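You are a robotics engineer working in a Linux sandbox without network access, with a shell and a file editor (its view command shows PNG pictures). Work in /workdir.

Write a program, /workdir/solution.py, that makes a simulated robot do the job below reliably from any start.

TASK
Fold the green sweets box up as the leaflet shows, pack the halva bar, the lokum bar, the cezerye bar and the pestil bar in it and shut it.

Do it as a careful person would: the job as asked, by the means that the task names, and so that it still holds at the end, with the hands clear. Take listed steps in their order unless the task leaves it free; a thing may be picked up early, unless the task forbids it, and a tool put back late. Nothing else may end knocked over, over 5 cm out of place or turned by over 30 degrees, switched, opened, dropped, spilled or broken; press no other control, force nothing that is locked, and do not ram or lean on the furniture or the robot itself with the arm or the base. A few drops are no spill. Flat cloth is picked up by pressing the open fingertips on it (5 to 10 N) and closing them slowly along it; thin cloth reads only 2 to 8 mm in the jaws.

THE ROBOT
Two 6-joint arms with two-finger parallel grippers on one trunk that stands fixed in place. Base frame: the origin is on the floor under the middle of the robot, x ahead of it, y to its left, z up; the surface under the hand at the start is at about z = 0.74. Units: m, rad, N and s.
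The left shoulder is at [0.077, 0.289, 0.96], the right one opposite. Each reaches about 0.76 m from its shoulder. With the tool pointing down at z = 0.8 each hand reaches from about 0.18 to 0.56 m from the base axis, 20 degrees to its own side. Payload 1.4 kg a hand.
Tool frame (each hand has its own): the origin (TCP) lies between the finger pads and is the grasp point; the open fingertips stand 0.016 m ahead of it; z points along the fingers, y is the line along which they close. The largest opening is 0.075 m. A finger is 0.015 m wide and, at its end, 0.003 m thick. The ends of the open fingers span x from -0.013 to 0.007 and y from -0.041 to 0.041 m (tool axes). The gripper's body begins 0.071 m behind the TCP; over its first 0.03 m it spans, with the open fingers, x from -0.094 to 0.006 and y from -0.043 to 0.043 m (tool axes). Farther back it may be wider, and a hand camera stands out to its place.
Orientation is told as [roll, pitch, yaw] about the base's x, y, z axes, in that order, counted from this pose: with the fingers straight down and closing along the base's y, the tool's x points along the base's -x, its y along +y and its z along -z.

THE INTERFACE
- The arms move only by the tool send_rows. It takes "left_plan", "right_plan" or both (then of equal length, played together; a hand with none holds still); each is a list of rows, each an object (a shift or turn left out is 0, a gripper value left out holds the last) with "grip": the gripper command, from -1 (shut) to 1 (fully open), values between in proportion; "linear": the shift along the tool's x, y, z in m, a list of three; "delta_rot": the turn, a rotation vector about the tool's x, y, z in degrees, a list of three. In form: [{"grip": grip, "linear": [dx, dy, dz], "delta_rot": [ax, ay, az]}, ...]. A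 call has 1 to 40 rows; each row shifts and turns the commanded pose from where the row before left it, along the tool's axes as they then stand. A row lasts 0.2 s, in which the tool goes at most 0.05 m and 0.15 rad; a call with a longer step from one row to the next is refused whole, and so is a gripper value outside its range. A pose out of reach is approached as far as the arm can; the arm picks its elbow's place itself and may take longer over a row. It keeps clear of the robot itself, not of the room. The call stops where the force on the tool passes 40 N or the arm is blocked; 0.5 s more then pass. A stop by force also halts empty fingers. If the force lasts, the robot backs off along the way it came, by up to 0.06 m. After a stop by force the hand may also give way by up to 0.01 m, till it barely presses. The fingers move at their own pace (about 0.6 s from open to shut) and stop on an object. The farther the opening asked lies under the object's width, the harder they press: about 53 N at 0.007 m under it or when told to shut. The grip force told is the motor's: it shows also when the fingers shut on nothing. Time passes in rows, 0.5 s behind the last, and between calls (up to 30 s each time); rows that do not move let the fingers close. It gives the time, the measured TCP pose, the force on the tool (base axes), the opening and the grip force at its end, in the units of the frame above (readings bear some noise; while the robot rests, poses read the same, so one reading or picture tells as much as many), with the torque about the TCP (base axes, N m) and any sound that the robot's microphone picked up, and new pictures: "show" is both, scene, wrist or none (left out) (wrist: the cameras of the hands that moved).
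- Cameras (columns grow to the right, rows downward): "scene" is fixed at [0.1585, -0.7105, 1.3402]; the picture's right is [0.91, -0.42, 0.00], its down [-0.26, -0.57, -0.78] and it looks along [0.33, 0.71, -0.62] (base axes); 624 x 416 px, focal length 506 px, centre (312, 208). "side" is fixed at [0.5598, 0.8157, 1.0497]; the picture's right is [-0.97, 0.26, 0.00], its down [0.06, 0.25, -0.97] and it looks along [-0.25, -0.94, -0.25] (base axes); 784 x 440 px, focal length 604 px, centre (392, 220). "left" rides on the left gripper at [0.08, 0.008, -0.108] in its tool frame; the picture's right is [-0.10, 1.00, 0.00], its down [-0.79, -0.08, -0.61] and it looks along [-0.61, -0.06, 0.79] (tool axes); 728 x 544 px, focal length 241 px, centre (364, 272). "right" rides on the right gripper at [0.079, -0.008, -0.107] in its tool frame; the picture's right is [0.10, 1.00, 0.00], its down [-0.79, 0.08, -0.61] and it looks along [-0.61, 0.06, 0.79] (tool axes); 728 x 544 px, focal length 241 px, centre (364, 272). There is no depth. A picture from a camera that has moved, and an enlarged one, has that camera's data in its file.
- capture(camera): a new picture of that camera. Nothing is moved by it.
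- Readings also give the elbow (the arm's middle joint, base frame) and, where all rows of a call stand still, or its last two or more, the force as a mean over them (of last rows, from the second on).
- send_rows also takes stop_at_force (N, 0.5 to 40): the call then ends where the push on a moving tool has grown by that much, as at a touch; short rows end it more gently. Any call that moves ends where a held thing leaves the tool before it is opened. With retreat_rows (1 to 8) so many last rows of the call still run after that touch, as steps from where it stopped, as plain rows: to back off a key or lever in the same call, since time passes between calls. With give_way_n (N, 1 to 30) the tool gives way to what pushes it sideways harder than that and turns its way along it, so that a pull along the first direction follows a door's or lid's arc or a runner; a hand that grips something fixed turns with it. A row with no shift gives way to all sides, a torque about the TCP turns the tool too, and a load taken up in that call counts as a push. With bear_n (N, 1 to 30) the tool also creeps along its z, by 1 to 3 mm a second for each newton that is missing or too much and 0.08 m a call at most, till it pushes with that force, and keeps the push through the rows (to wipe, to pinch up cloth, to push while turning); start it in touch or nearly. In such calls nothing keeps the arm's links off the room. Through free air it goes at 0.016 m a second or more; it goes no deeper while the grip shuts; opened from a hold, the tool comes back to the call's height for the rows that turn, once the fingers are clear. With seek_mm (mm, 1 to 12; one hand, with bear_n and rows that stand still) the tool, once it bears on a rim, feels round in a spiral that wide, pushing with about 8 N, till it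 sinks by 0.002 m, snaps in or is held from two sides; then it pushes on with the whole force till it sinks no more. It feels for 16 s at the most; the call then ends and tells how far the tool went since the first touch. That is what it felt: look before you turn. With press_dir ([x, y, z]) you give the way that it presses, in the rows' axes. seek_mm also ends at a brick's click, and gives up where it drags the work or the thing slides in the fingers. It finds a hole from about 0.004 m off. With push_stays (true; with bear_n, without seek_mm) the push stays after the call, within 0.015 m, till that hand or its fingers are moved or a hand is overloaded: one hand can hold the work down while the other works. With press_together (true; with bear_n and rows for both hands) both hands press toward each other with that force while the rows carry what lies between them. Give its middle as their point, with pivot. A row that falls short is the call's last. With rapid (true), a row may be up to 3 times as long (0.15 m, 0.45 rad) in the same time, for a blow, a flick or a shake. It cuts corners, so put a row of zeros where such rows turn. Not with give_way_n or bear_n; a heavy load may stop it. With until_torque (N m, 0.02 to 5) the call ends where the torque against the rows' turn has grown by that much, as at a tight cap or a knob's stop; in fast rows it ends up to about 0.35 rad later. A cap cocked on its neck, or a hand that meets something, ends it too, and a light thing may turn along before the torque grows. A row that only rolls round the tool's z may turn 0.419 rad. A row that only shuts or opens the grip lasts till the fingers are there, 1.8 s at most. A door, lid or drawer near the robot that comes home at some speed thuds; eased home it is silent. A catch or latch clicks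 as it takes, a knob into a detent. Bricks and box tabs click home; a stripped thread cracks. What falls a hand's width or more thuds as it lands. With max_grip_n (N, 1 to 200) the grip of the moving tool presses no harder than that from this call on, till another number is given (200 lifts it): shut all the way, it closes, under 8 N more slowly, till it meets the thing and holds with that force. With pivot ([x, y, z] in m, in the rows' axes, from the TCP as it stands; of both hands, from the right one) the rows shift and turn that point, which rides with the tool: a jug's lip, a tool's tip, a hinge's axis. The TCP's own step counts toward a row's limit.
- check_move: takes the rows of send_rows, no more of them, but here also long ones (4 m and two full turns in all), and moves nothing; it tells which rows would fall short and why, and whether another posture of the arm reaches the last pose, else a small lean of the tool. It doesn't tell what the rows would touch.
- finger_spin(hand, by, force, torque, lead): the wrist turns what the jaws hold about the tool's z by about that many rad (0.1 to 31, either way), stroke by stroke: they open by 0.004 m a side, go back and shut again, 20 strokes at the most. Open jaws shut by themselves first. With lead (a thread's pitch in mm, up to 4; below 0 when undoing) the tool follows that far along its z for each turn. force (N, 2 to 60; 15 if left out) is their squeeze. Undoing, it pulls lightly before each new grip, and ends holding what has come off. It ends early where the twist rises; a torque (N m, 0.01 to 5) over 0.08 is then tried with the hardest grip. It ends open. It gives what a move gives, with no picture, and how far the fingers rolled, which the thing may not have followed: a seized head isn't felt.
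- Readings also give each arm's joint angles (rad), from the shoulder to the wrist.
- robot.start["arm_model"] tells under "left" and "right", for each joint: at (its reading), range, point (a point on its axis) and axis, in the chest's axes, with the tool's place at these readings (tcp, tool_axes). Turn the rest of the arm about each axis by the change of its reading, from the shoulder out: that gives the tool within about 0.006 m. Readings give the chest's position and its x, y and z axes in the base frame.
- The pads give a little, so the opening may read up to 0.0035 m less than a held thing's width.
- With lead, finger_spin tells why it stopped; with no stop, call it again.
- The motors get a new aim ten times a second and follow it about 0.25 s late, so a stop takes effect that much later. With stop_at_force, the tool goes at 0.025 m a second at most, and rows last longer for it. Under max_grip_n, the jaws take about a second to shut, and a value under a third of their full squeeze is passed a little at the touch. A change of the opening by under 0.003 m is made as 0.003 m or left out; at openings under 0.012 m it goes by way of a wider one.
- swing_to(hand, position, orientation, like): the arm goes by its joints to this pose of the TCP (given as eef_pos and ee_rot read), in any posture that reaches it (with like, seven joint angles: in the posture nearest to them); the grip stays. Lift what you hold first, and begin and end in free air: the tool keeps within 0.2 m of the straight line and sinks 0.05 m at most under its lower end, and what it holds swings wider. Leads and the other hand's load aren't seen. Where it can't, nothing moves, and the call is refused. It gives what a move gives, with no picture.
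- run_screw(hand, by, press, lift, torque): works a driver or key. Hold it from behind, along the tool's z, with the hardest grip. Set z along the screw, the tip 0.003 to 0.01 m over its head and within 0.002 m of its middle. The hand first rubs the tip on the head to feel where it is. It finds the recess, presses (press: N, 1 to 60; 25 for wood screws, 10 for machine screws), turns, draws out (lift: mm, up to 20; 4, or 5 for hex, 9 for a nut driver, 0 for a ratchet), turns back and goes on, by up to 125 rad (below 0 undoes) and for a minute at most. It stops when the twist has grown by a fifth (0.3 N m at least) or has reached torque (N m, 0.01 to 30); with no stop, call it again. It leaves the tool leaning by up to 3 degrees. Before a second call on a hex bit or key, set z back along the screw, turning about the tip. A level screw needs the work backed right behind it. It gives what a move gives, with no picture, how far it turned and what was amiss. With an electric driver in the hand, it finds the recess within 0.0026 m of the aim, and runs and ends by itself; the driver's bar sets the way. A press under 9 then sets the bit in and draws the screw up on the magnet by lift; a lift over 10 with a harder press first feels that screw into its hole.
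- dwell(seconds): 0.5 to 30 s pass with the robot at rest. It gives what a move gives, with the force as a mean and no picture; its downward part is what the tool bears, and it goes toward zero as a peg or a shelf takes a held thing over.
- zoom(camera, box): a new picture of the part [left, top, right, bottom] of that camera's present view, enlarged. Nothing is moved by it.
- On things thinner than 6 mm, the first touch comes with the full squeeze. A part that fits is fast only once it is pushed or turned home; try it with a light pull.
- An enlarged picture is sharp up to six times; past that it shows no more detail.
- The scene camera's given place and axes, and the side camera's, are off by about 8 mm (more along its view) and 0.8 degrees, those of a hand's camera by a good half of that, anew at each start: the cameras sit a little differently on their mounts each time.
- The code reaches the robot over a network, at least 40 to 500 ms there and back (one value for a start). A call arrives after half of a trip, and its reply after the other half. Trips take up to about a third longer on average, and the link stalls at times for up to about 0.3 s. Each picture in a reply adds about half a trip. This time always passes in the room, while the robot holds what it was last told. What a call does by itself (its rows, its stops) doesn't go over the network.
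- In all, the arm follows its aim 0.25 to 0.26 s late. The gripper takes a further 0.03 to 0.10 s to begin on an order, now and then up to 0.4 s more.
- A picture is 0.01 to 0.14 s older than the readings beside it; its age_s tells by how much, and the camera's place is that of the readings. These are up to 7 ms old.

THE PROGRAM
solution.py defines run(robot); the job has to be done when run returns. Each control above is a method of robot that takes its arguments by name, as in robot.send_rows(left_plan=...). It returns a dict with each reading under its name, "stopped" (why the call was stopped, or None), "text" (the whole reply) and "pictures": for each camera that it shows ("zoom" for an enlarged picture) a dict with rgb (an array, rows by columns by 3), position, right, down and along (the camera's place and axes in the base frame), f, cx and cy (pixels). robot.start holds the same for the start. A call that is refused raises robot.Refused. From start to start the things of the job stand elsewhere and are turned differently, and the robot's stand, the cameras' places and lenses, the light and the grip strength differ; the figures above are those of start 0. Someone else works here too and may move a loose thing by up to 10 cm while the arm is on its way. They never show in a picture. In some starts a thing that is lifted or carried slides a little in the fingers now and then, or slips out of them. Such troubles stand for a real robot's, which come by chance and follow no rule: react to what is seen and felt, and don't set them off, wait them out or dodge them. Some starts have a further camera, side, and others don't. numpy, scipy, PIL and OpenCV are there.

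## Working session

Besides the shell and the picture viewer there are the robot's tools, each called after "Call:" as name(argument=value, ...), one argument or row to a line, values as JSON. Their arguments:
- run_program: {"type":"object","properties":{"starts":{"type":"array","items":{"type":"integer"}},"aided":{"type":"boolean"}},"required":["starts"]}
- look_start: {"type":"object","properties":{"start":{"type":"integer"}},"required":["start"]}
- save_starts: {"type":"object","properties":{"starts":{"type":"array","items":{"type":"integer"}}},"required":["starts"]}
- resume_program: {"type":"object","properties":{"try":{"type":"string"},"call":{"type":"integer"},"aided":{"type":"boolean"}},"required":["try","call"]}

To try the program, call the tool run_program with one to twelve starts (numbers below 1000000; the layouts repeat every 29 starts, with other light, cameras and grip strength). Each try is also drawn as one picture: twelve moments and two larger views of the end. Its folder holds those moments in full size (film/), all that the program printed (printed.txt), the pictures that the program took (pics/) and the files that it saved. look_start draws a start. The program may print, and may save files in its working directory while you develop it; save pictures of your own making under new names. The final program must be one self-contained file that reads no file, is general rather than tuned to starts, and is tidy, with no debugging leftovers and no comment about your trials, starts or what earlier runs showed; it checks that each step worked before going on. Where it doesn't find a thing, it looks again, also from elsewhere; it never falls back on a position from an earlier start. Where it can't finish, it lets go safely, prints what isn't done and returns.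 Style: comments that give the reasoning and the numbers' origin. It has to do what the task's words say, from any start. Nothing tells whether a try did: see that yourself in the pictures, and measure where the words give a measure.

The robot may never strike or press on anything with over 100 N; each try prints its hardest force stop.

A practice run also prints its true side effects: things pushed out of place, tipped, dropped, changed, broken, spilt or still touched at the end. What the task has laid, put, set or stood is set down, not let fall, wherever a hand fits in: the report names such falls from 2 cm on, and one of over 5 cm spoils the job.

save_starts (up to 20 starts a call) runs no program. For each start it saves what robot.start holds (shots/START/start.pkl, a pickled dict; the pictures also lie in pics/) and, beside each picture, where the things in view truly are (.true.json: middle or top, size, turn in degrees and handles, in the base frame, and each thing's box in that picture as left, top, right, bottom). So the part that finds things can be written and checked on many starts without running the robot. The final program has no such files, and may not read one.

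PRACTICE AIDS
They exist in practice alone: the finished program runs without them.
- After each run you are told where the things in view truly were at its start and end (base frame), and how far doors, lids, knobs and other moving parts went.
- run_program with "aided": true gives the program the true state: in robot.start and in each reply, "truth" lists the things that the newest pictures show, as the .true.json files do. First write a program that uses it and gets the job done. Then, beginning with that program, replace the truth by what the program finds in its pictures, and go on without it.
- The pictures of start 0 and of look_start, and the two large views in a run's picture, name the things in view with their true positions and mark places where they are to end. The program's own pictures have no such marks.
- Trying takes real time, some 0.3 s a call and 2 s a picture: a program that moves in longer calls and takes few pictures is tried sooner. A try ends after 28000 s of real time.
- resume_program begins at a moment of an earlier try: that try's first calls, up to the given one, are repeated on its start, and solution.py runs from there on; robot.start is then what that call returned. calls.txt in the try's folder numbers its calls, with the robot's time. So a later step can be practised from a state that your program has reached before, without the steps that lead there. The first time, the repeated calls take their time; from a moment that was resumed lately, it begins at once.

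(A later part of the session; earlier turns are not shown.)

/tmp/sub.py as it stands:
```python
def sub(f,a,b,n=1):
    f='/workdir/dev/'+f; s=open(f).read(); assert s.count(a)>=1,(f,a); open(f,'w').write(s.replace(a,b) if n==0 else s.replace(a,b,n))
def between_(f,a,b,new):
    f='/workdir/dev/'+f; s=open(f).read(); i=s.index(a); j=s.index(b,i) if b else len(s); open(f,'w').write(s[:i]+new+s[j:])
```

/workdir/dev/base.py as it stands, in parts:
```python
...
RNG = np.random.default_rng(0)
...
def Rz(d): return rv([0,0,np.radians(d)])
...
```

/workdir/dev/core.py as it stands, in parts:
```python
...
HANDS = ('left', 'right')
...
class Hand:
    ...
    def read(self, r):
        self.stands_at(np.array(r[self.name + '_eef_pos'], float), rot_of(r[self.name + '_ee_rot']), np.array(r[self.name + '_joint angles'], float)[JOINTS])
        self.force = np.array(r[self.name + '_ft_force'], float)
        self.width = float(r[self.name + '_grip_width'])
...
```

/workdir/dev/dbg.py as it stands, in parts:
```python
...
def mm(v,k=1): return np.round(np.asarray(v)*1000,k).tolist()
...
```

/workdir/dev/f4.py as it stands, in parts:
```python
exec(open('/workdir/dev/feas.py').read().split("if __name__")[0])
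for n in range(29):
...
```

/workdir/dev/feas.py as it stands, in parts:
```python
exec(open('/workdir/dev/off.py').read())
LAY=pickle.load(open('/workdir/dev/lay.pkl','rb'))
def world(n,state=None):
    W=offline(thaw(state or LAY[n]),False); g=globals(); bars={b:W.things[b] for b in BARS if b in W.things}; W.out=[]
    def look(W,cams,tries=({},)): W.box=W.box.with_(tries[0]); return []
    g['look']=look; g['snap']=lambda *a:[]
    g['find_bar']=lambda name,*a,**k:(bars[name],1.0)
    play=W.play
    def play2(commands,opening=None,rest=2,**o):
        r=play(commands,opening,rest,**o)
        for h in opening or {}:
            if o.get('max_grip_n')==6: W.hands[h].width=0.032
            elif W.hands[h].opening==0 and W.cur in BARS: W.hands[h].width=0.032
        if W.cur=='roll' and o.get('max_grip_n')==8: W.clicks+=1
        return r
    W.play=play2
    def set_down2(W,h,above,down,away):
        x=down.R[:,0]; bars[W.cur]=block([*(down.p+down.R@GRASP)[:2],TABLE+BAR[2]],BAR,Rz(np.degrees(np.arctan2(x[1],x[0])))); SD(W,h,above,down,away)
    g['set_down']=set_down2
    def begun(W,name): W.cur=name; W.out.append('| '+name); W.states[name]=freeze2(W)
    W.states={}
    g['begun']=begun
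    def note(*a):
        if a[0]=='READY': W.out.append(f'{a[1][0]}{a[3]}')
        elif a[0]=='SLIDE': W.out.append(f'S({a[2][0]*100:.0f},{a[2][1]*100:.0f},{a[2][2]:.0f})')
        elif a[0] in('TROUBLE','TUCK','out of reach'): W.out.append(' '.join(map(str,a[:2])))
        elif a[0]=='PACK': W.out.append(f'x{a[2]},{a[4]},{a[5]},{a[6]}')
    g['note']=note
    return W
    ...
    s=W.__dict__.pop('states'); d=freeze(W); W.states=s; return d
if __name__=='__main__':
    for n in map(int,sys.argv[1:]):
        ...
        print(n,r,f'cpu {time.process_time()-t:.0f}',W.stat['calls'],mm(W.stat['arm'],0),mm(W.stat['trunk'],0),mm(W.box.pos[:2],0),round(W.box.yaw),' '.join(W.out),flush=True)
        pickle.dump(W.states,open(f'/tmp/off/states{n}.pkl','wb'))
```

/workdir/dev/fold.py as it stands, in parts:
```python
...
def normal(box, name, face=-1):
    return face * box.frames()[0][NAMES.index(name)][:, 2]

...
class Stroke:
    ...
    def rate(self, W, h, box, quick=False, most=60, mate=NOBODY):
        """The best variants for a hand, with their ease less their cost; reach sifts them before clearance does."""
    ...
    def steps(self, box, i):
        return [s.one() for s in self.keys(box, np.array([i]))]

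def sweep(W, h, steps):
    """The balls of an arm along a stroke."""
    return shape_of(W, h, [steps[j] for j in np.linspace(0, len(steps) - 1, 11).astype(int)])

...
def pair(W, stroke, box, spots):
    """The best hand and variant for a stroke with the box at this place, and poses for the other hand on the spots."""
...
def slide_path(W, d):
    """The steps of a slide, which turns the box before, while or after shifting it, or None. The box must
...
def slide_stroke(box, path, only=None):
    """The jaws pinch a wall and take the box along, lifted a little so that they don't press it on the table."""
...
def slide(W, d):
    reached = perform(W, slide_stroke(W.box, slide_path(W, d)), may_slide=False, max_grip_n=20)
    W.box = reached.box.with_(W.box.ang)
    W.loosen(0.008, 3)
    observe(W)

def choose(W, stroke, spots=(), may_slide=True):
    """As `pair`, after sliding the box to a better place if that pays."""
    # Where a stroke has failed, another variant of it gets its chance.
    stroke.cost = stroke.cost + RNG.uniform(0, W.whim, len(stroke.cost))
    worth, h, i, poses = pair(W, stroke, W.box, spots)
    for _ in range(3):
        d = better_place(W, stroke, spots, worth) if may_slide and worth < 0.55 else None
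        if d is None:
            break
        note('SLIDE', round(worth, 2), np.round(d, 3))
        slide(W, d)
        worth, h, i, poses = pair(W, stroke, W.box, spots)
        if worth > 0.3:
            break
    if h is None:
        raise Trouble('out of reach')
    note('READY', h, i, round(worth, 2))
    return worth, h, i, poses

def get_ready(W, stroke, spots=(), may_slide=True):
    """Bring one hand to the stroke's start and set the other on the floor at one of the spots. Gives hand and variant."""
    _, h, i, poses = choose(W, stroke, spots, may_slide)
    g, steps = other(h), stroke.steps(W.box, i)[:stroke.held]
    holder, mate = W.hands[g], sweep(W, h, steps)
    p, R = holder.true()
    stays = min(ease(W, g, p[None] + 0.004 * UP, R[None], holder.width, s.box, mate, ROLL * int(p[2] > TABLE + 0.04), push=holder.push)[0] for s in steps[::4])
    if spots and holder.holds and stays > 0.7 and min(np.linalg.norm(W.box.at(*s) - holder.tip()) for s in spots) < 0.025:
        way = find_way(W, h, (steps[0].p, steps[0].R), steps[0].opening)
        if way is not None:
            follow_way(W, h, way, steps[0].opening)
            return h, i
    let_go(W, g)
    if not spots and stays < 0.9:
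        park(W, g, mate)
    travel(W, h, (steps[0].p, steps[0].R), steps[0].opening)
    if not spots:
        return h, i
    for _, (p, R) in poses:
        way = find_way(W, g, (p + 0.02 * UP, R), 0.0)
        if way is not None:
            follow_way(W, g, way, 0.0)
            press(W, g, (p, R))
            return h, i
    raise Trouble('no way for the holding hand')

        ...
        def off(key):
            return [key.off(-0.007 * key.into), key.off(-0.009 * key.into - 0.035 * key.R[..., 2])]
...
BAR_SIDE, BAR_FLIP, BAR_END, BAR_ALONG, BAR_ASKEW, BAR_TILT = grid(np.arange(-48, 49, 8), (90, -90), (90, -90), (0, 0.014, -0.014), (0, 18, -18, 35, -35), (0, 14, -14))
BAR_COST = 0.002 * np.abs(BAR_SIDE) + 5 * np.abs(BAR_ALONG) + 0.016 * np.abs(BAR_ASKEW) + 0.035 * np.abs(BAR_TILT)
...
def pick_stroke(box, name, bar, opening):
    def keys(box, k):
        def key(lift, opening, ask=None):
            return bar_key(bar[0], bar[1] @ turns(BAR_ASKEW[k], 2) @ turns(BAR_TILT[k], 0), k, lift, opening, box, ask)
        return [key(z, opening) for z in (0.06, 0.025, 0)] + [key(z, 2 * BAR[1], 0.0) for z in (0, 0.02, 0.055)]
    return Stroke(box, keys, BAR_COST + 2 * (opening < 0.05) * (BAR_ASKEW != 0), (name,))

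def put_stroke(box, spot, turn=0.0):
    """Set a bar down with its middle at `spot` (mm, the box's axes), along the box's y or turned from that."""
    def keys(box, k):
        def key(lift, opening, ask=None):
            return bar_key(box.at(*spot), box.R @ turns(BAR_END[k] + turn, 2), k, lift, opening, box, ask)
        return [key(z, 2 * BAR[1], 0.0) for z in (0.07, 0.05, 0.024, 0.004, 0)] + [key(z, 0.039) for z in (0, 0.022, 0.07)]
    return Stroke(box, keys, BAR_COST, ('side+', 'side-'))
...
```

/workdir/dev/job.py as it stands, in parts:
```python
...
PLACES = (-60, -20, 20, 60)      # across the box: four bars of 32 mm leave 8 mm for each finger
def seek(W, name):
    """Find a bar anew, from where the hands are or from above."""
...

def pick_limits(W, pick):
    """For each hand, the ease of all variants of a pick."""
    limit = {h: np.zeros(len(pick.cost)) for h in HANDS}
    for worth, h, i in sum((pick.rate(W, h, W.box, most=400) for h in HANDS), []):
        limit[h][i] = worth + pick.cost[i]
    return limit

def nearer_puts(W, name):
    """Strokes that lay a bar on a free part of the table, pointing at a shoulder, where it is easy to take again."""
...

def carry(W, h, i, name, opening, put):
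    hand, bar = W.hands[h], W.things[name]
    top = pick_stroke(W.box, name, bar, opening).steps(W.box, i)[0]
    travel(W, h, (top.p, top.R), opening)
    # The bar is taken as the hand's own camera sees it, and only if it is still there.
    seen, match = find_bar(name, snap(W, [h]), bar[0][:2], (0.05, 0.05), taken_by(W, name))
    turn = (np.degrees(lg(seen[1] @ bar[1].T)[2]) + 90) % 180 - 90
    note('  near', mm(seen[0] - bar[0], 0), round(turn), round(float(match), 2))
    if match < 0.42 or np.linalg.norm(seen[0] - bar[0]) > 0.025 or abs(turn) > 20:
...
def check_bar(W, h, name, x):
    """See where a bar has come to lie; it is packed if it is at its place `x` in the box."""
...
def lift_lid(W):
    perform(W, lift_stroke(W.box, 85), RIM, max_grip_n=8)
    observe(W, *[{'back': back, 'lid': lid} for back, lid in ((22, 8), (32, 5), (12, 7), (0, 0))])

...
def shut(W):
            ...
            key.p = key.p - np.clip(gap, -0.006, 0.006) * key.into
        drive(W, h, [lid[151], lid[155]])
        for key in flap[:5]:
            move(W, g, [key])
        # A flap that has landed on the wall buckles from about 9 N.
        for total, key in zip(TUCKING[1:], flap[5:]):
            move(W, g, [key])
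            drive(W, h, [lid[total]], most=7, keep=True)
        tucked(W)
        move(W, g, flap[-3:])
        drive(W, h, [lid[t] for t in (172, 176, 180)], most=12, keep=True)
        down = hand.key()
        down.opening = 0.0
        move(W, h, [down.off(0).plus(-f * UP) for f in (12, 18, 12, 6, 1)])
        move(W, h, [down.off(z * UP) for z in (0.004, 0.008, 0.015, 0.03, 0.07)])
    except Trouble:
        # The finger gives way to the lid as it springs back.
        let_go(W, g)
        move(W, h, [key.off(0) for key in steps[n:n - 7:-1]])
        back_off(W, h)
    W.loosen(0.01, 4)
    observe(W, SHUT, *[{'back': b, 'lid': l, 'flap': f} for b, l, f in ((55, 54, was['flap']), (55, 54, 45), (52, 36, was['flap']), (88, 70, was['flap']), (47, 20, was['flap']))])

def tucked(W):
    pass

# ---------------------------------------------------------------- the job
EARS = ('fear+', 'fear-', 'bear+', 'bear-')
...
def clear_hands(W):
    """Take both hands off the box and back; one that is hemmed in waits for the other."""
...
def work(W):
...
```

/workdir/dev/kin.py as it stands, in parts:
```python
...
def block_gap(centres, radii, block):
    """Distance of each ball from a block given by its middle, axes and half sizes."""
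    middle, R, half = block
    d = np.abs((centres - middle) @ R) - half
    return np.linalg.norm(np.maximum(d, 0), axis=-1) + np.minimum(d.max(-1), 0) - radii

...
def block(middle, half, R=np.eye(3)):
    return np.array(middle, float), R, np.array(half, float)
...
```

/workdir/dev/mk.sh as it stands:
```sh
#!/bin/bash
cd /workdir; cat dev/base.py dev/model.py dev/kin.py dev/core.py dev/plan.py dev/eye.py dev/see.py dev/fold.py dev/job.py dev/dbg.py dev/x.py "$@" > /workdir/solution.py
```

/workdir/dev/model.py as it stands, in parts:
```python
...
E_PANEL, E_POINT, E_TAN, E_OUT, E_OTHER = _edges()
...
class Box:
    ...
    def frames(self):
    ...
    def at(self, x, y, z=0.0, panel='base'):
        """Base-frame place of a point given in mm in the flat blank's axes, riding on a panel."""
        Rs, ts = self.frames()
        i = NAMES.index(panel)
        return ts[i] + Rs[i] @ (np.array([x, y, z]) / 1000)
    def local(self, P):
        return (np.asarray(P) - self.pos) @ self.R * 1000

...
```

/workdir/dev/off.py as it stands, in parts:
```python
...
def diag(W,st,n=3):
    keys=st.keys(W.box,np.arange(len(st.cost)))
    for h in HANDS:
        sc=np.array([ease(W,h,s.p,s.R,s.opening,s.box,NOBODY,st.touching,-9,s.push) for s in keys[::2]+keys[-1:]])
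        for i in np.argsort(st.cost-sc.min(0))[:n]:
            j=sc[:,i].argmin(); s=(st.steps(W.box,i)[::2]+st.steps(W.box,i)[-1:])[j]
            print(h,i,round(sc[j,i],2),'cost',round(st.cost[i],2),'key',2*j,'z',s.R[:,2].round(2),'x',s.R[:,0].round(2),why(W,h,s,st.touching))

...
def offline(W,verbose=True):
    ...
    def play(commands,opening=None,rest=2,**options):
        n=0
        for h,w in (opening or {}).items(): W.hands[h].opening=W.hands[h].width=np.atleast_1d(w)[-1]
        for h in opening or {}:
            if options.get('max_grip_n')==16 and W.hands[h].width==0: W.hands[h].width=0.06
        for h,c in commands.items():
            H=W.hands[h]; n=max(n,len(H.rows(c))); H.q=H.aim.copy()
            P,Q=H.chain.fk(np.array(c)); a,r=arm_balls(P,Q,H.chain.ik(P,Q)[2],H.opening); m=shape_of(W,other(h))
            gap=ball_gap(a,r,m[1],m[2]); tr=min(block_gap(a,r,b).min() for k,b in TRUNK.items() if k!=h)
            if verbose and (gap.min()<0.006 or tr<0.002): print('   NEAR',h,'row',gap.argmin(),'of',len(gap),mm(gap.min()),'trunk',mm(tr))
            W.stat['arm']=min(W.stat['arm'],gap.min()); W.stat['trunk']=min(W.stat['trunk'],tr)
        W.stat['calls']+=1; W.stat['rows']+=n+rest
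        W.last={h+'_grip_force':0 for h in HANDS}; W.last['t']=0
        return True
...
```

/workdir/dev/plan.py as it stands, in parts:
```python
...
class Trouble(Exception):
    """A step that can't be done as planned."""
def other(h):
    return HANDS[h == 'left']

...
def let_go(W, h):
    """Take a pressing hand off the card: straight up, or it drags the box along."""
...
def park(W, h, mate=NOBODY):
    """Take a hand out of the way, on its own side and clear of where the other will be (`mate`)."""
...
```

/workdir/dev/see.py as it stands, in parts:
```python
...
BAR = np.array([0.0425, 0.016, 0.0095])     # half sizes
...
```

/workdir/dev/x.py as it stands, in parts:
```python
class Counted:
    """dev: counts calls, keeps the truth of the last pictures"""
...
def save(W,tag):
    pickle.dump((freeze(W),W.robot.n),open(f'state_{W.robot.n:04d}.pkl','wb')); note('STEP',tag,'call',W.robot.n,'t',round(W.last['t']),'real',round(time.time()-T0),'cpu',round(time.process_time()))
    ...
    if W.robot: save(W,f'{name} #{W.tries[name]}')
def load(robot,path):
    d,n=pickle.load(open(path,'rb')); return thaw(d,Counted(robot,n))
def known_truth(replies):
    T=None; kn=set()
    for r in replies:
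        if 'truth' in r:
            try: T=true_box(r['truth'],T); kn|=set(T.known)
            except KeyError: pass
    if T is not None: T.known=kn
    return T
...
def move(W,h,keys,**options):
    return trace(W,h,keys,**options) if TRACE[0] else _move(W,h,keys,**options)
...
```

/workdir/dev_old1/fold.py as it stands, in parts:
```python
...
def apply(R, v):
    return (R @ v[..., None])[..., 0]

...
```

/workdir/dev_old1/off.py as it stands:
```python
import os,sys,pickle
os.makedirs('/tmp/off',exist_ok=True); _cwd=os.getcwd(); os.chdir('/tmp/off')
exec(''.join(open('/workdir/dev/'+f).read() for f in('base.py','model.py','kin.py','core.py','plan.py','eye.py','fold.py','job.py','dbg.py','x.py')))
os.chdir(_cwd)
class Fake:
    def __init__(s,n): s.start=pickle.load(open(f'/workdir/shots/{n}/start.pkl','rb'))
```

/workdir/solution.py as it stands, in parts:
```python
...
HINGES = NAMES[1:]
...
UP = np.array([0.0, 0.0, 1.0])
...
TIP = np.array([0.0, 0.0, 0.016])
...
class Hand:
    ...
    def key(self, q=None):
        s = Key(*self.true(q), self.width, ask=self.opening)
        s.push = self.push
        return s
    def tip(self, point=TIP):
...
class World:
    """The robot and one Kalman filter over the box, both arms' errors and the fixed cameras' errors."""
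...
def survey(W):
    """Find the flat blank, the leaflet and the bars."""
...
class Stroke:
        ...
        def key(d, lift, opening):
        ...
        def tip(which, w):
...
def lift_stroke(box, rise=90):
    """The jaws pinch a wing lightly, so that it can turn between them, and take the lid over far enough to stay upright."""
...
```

```bash
cd /workdir; cat > dev/f5.py <<'E'
exec(open('/workdir/dev/feas.py').read().split("if __name__")[0])
for n,name in((23,'pestil'),(17,'pestil')):
    W=world(n,pickle.load(open(f'/tmp/off/states{n}.pkl','rb'))[name]); bar=W.things[name]
    print(mm(bar[0]),W.box.local(bar[0]).round(),np.degrees(np.arctan2(bar[1][1,0],bar[1][0,0])),mm(W.box.pos),W.box.yaw)
    st=pick_stroke(W.box,name,bar,0.068); diag(W,st,2)
    lim=pick_limits(W,st); print({h:(lim[h].max(),(lim[h]>0).sum(),(lim[h]-BAR_COST).max()) for h in HANDS})
    for x in PLACES:
        if x not in W.packed.values(): put=put_stroke(W.box,(x,3,11)); print(x,pair(W,put,W.box,())); put.limit=lim; print(x,pair(W,put,W.box,()))
    print(len(nearer_puts(W,name)))
E
export OMP_NUM_THREADS=1 OPENBLAS_NUM_THREADS=1; time python3 dev/f5.py
```

```text
[193.0, -212.0, 749.5] [ -1. 377.   8.] 116.00000000000001 [403.8, 100.7, 741.5] 145.82135551688978
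left 2008 -0.8 cost 1.2 key 2 z [-0.28 -0.61 -0.74] x [-0.03  0.78 -0.62] plate1:-0.71#79 plate0:-0.16#79
left 2053 -0.8 cost 1.2 key 2 z [-0.28 -0.61 -0.74] x [-0.03  0.78 -0.62] plate1:-0.71#79 plate0:-0.16#79
right 618 1.02 cost 0.41 key 0 z [-0.28  0.29 -0.91] x [-0.63  0.66  0.41] plate1:1.27#79 plate0:1.68#79
right 573 1.02 cost 0.41 key 0 z [-0.28  0.29 -0.91] x [-0.63  0.66  0.41] plate1:1.27#79 plate0:1.68#79
{'left': (np.float64(0.0), np.int64(0), np.float64(0.0)), 'right': (np.float64(1.0177094629600398), np.int64(16), np.float64(0.6117094629600398))}
60 (np.float64(1.0606595524091744), 'left', np.int64(1080), None)
60 (-9, None, None, None)
2
[201.0, -226.0, 749.5] [-118. -276.    8.] 33.0 [341.4, 39.7, 741.5] -4.752018095751063
left 1890 0.71 cost 0.06 key 0 z [-0.44 -0.29 -0.85] x [-0.71 -0.46  0.53] room0:0.71#5 plate1:2.97#39
left 1935 0.71 cost 0.06 key 0 z [-0.44 -0.29 -0.85] x [-0.71 -0.46  0.53] room0:0.71#5 plate1:2.97#39
right 1890 1.01 cost 0.06 key 2 z [-0.44 -0.29 -0.85] x [-0.71 -0.46  0.53] table0:1.13#31 plate1:2.18#101
right 1935 1.01 cost 0.06 key 2 z [-0.44 -0.29 -0.85] x [-0.71 -0.46  0.53] table0:1.13#31 plate1:2.18#101
{'left': (np.float64(0.7505642885271004), np.int64(22), np.float64(0.645209199518201)), 'right': (np.float64(1.0558941123006873), np.int64(70), np.float64(0.9492089365382745))}
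-60 (np.float64(1.0606595524091746), 'right', np.int64(1170), None)
-60 (np.float64(-0.30255358433302687), 'right', np.int64(1354), None)
6
real	0m19.092s
user	0m18.137s
sys	0m0.911s
```

```bash
cd /workdir; python3 - <<'E'
exec(open('/tmp/sub.py').read())
sub('fold.py',"""    if h is None:
        raise Trouble('out of reach')
    note('READY', h, i, round(worth, 2))
""","""    note('READY', str(h), i, round(worth, 2))
""")
sub('fold.py',"""    _, h, i, poses = choose(W, stroke, spots, may_slide)
""","""    _, h, i, poses = choose(W, stroke, spots, may_slide)
    if h is None:
        raise Trouble('out of reach')
""")
between_('job.py','def pick_limits','def carry(','''def picks(W, name, bar):
    """For each hand the ease of all variants of taking a bar, and the jaws' opening for it."""
    # Wide jaws forgive more; narrow ones fit in where the bar lies close to something.
    for opening in 0.068, 0.044:
        pick = pick_stroke(W.box, name, bar, opening)
        limit = {h: np.zeros(len(pick.cost)) for h in HANDS}
        for worth, h, i in sum((pick.rate(W, h, W.box, most=400) for h in HANDS), []):
            limit[h][i] = worth + pick.cost[i]
        if max(map(max, limit.values())) > 0.3:
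            break
    return limit, opening

def rated(W, put, limit):
    """The worth of the best variant that suits both a pick and a put, with its hand and number."""
    put.limit = limit
    return pair(W, put, W.box, ())[:3]

def halfway(W, name, limit, put):
    """A put on a free part of the table from which a bar can be taken on to the box, and the worth of the harder move."""
    bar, best = W.things[name][0], (-9, None)
    others = [b for n, b in W.things.items() if n != name] + [block(W.box.at(0, 100), (0.13, 0.172, 0.05), W.box.R)]
    spots = bar + RNG.normal(0, 0.09, (400, 3)) * [1, 1, 0] + [0.7 * (0.38 - bar[0]), 0, 0]
    free = np.min([block_gap(spots, 0, b) for b in others], 0) > 0.07
    for spot in [p for p in spots[free] if cv2.pointPolygonTest(W.table, p[:2].tolist(), False) > 0][:25]:
        yaw = RNG.uniform(-90, 90)
        first = put_stroke(W.box, W.box.local(spot), yaw - W.box.yaw - 90)
        worth = rated(W, first, limit)[0]
        if worth > best[0]:
            worth = min(worth, rated(W, put, picks(W, name, block(spot, BAR, Rz(yaw)))[0])[0])
            best = max(best, (worth, first), key=lambda o: o[0])
        if best[0] > 0.5:
            break
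    return best

def pack(W, name):
    if name not in W.things:
        seek(W, name)
    limit, opening = picks(W, name, W.things[name])
    puts = {x: put_stroke(W.box, (x, 3, 11)) for x in PLACES if x not in W.packed.values()}
    # Far places are filled first, while there is still a choice.
    x = max(puts, key=lambda x: min(rated(W, puts[x], limit)[0], 0.6) + W.box.at(x, 0)[0])
    put = puts[x]
    worth, h, i, _ = choose(W, put)
    if worth < 0.25:
        better, first = halfway(W, name, limit, put)
        if better > worth + 0.15:
            x, put, (worth, h, i) = None, first, rated(W, first, limit)
    if h is None:
        make_room(W, name)
        raise Trouble(f'the {name} bar is out of reach')
    note('PACK', name, x, h, BAR_SIDE[i], BAR_ASKEW[i], BAR_TILT[i], opening)
    let_go(W, other(h))
    park(W, other(h), sweep(W, h, put.steps(W.box, i)))
    carry(W, h, i, name, opening, put)
    check_bar(W, h, name, x)

def make_room(W, name):
    """Slide the box away from a bar."""
    outline = W.box.frames()
    outline = outline[1][E_PANEL] + apply(outline[0][E_PANEL], E_POINT) - W.box.pos
    def gap(d):
        return min(block_gap(W.box.pos + [*d[:2], 0] + outline @ Rz(d[2]).T, 0, W.things[name]).min(), 0.1) - 0.2 * np.hypot(*d[:2])
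    for d in sorted(RNG.normal(0, 1, (60, 3)) * [0.04, 0.06, 20], key=gap, reverse=True):
        if slide_path(W, d) is not None and pair(W, slide_stroke(W.box, slide_path(W, d)), W.box, ())[0] > 0.4:
            return slide(W, d)

''')
E
export OMP_NUM_THREADS=1 OPENBLAS_NUM_THREADS=1; sed -i "s/W=offline(thaw(state or LAY\[n\]),False)/W=offline(thaw(state or LAY[n]),False); W.cur=''/" dev/feas.py; python3 - <<'E'
s=open('/workdir/dev/off.py').read()
s=s.replace("            if verbose and (gap.min()<0.006 or tr<0.002): print(","            if hasattr(W,'out') and (gap.min()<0.002 or tr<0.0): W.out.append(f'NEAR({h[0]},{mm(gap.min(),0)},{mm(tr,0)})')\n            if verbose and (gap.min()<0.006 or tr<0.002): print(")
open('/workdir/dev/off.py','w').write(s)
E
(python3 dev/feas.py 23 19 0 2 4 6 8 10 12 14 16 18 20 22 24 > /tmp/off/a.txt 2>&1 & python3 dev/feas.py 26 17 1 3 5 7 9 11 13 15 21 25 27 28 > /tmp/off/b.txt 2>&1; wait) > /dev/null 2>&1 &
sleep 420; cat /tmp/off/a.txt /tmp/off/b.txt | sed 's/.*\(cpu [0-9]*\).*| roll/\1 /'
```

```text
cpu 167  l1.01 | flap edge r1.14 | flap r0.86 | wing+ edge r1.08 | wing+ r0.65 | wing- edge S(-1,-1,-2) l1.21 r1.01 | wing- S(0,0,-39) l1.21 r0.84 | halva l1.06 x-60,0,0,0 | lokum l0.57 x-20,0,0,14 | cezerye r1.13 x20,-24,0,0 | pestil N-9 xNone,-24,18,0 | pestil r0.96 x60,-16,0,0 | lift S(3,-1,-0) l1.2 l0.72 | raise r0.88 | shut r0.91 TUCK 1.04
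cpu 185  S(-4,4,-56) r1.03 r0.7 | flap edge l1.09 | flap l0.84 | wing+ edge l1.14 | wing+ l0.74 | wing- edge l1.03 | wing- r0.66 | halva l0.83 x60,24,0,0 | lokum l0.89 x20,-24,0,0 | cezerye r1.18 x-20,8,0,0 | pestil r-0.12 xNone,40,35,0 | pestil r1.02 x-60,8,0,0 | lift S(1,2,4) r1.21 r0.04 | raise l0.91 | shut l0.97 TUCK 1.08
cpu 166  S(-1,1,-56) l1.17 r0.71 | flap edge l1.09 | flap l0.79 | wing+ edge S(-0,1,25) l1.2 l1.01 | wing+ S(-0,-0,46) l1.18 l0.85 | wing- edge l0.59 | wing- S(6,-2,-2) r1.14 r0.75 | halva l0.19 x20,40,18,-14 | lokum l0.96 x60,-24,0,0 | cezerye l1.16 x-20,-24,0,0 | pestil r0.89 x-60,-24,0,0 | lift S(-2,-0,1) r1.14 r0.73 | raise l0.88 | shut l0.91 TUCK 0.98
cpu 138  S(-3,-2,-6) l1.12 r0.97 | flap edge l1.18 | flap l0.87 | wing+ edge l1.17 | wing+ l0.79 | wing- edge S(0,0,-13) r1.13 l1.01 | wing- l0.59 | halva l1.06 x60,0,0,0 | lokum l1.16 x20,8,0,0 | cezerye r1.18 x-20,-8,0,0 | pestil r-0.3 xNone,32,0,0 | pestil r1.02 x-60,0,0,0 | lift l0.98 | raise l0.88 | shut l0.93 TUCK 1.11
```

```bash
cd /workdir; pgrep -af feas.py; cat /tmp/off/a.txt /tmp/off/b.txt | sed 's/\(.*cpu [0-9]*\).*| roll/\1 /'
```

```text
23 OK cpu 167  l1.01 | flap edge r1.14 | flap r0.86 | wing+ edge r1.08 | wing+ r0.65 | wing- edge S(-1,-1,-2) l1.21 r1.01 | wing- S(0,0,-39) l1.21 r0.84 | halva l1.06 x-60,0,0,0 | lokum l0.57 x-20,0,0,14 | cezerye r1.13 x20,-24,0,0 | pestil N-9 xNone,-24,18,0 | pestil r0.96 x60,-16,0,0 | lift S(3,-1,-0) l1.2 l0.72 | raise r0.88 | shut r0.91 TUCK 1.04
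19 OK cpu 185  S(-4,4,-56) r1.03 r0.7 | flap edge l1.09 | flap l0.84 | wing+ edge l1.14 | wing+ l0.74 | wing- edge l1.03 | wing- r0.66 | halva l0.83 x60,24,0,0 | lokum l0.89 x20,-24,0,0 | cezerye r1.18 x-20,8,0,0 | pestil r-0.12 xNone,40,35,0 | pestil r1.02 x-60,8,0,0 | lift S(1,2,4) r1.21 r0.04 | raise l0.91 | shut l0.97 TUCK 1.08
0 OK cpu 166  S(-1,-0,-11) r1.21 r0.74 | flap edge l1.15 | flap l0.87 | wing+ edge l1.17 | wing+ l0.8 | wing- edge S(1,0,-2) r1.21 l0.92 | wing- S(1,-1,-15) r1.21 l0.8 | halva l0.68 x20,24,-18,0 | lokum l0.66 x60,32,0,0 | cezerye r1.09 x-20,0,0,0 | pestil r1.06 x-60,0,0,0 | lift S(-1,2,-2) r1.21 l0.68 | raise l0.88 | shut l0.91 TUCK 1.09
2 OK cpu 160  r1.01 | flap edge l1.14 | flap l0.88 | wing+ edge l1.07 | wing+ l0.67 | wing- edge r1.06 | wing- l0.6 | halva S(0,2,-5) r1.21 l0.12 xNone,24,-18,0 | halva l0.85 x60,24,0,0 | lokum l1.09 x20,-32,0,0 | cezerye r1.14 x-20,8,0,0 | pestil r1.06 x-60,0,0,0 | lift S(-0,-1,3) r1.21 l0.57 | raise l0.93 | shut l0.93 TUCK 1.09
26 OK cpu 166  S(-1,1,-56) l1.17 r0.71 | flap edge l1.09 | flap l0.79 | wing+ edge S(-0,1,25) l1.2 l1.01 | wing+ S(-0,-0,46) l1.18 l0.85 | wing- edge l0.59 | wing- S(6,-2,-2) r1.14 r0.75 | halva l0.19 x20,40,18,-14 | lokum l0.96 x60,-24,0,0 | cezerye l1.16 x-20,-24,0,0 | pestil r0.89 x-60,-24,0,0 | lift S(-2,-0,1) r1.14 r0.73 | raise l0.88 | shut l0.91 TUCK 0.98
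17 OK cpu 138  S(-3,-2,-6) l1.12 r0.97 | flap edge l1.18 | flap l0.87 | wing+ edge l1.17 | wing+ l0.79 | wing- edge S(0,0,-13) r1.13 l1.01 | wing- l0.59 | halva l1.06 x60,0,0,0 | lokum l1.16 x20,8,0,0 | cezerye r1.18 x-20,-8,0,0 | pestil r-0.3 xNone,32,0,0 | pestil r1.02 x-60,0,0,0 | lift l0.98 | raise l0.88 | shut l0.93 TUCK 1.11
1 OK cpu 129  S(-3,-2,-33) l1.18 r0.68 | flap edge l1.18 | flap l0.86 | wing+ edge l1.09 | wing+ S(-2,1,22) l1.2 l0.8 | wing- edge l0.89 | wing- S(0,-0,-56) l1.15 l0.9 | halva l1.06 x60,0,0,0 | lokum l0.97 x20,-40,0,0 | cezerye r0.64 x-20,-8,-18,0 | pestil r1.04 x-60,-8,0,0 | lift l0.88 | raise l0.79 | shut l0.88 TUCK 1.11
3 OK cpu 147  S(-3,-2,-6) l1.18 r0.65 | flap edge l1.19 | flap l0.87 | wing+ edge l1.17 | wing+ l0.81 | wing- edge S(1,1,-8) l1.19 l0.93 | wing- l0.59 | halva l-0.49 x-60,16,35,0 | lokum l1.05 x60,0,0,0 | cezerye N-9 xNone,-32,0,0 | cezerye r1.15 x20,8,0,0 | pestil r1.18 x-20,-8,0,0 | lift l0.77 | raise l0.92 | shut l0.95 TUCK 1.09
5 OK cpu 152  S(-3,0,-2) r1.21 r0.98 | flap edge l1.18 | flap l0.87 | wing+ edge l1.14 | wing+ l0.63 | wing- edge l1.1 | wing- l0.72 | halva l1.0 x60,-16,0,0 | lokum l1.16 x20,-16,0,0 | cezerye r-0.23 xNone,-24,0,0 | cezerye r1.07 x-20,8,0,0 | pestil r1.06 x-60,0,0,0 | lift l0.68 | raise l0.9 | shut l0.95 TUCK 1.08
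7 OK cpu 136  r0.85 | flap edge r1.13 | flap l0.89 | wing+ edge l1.06 | wing+ l0.66 | wing- edge l1.05 | wing- S(1,0,-14) r1.21 l0.89 | halva r0.89 x60,-24,0,0 | lokum l0.65 x-20,40,-18,0 | cezerye r1.18 x20,-8,0,0 | pestil r1.06 x-60,0,0,0 | lift S(-0,5,-5) r1.21 r0.28 | raise l0.92 | shut l0.94 TUCK 1.09
```

```bash
cd /workdir; pkill -f feas.py; cat /tmp/off/a.txt /tmp/off/b.txt | grep -c OK; grep -h -v "^[0-9]* OK" /tmp/off/a.txt /tmp/off/b.txt | cut -c1-300; grep -ho "[a-z+-]* [^|]*NEAR[^|]*" /tmp/off/a.txt /tmp/off/b.txt | head; df -h /workdir | tail -1; du -sh runs; python3 - <<'E'
exec(open('/tmp/sub.py').read())
sub('job.py',"lift_stroke(W.box, 85)","lift_stroke(W.box, 78)")
sub('job.py',"((22, 8), (32, 5), (12, 7), (0, 0))","((19, 8), (29, 5), (10, 7), (0, 0))")
sub('job.py',"""        tucked(W)
""","""        note('  tucked lag', mm(W.box.R.T @ (lid[168].p + lid[168].R @ TIP - hand.tip()), 0), np.round(hand.push[:3], 1)); peek(W)
""")
sub('job.py',"""def tucked(W):
    pass

""","")
sub('job.py',"""        down = hand.key()
""","""        peek(W)
        down = hand.key()
""")
sub('x.py','def load(robot','''def peek(W):
    if not W.robot: return
    T=known_truth([W.robot.capture(camera=c) for c in W.fixed])
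    if T is not None: note('  PEEK',W.robot.n,' '.join(f'{k} {T.ang[k]:.0f}' for k in HINGES if k in T.known and k[1:4]!='ear'),T.tilt)
def load(robot''')
E
cat > dev/full.py <<'E'
def run2(robot):
    W=World(Counted(robot))
    try:
        survey(W); work(W); note('DONE')
    except Trouble as e: note('GIVE UP',e)
    clear_hands(W); save(W,'end'); peek(W); print(dict(W.tries))
E
dev/mk.sh dev/full.py; python3 -m pyflakes solution.py 2>/dev/null | head -20
```

```text
11
/dev/vda        252G  4.7G   77G   6% /
2.9G	runs
```

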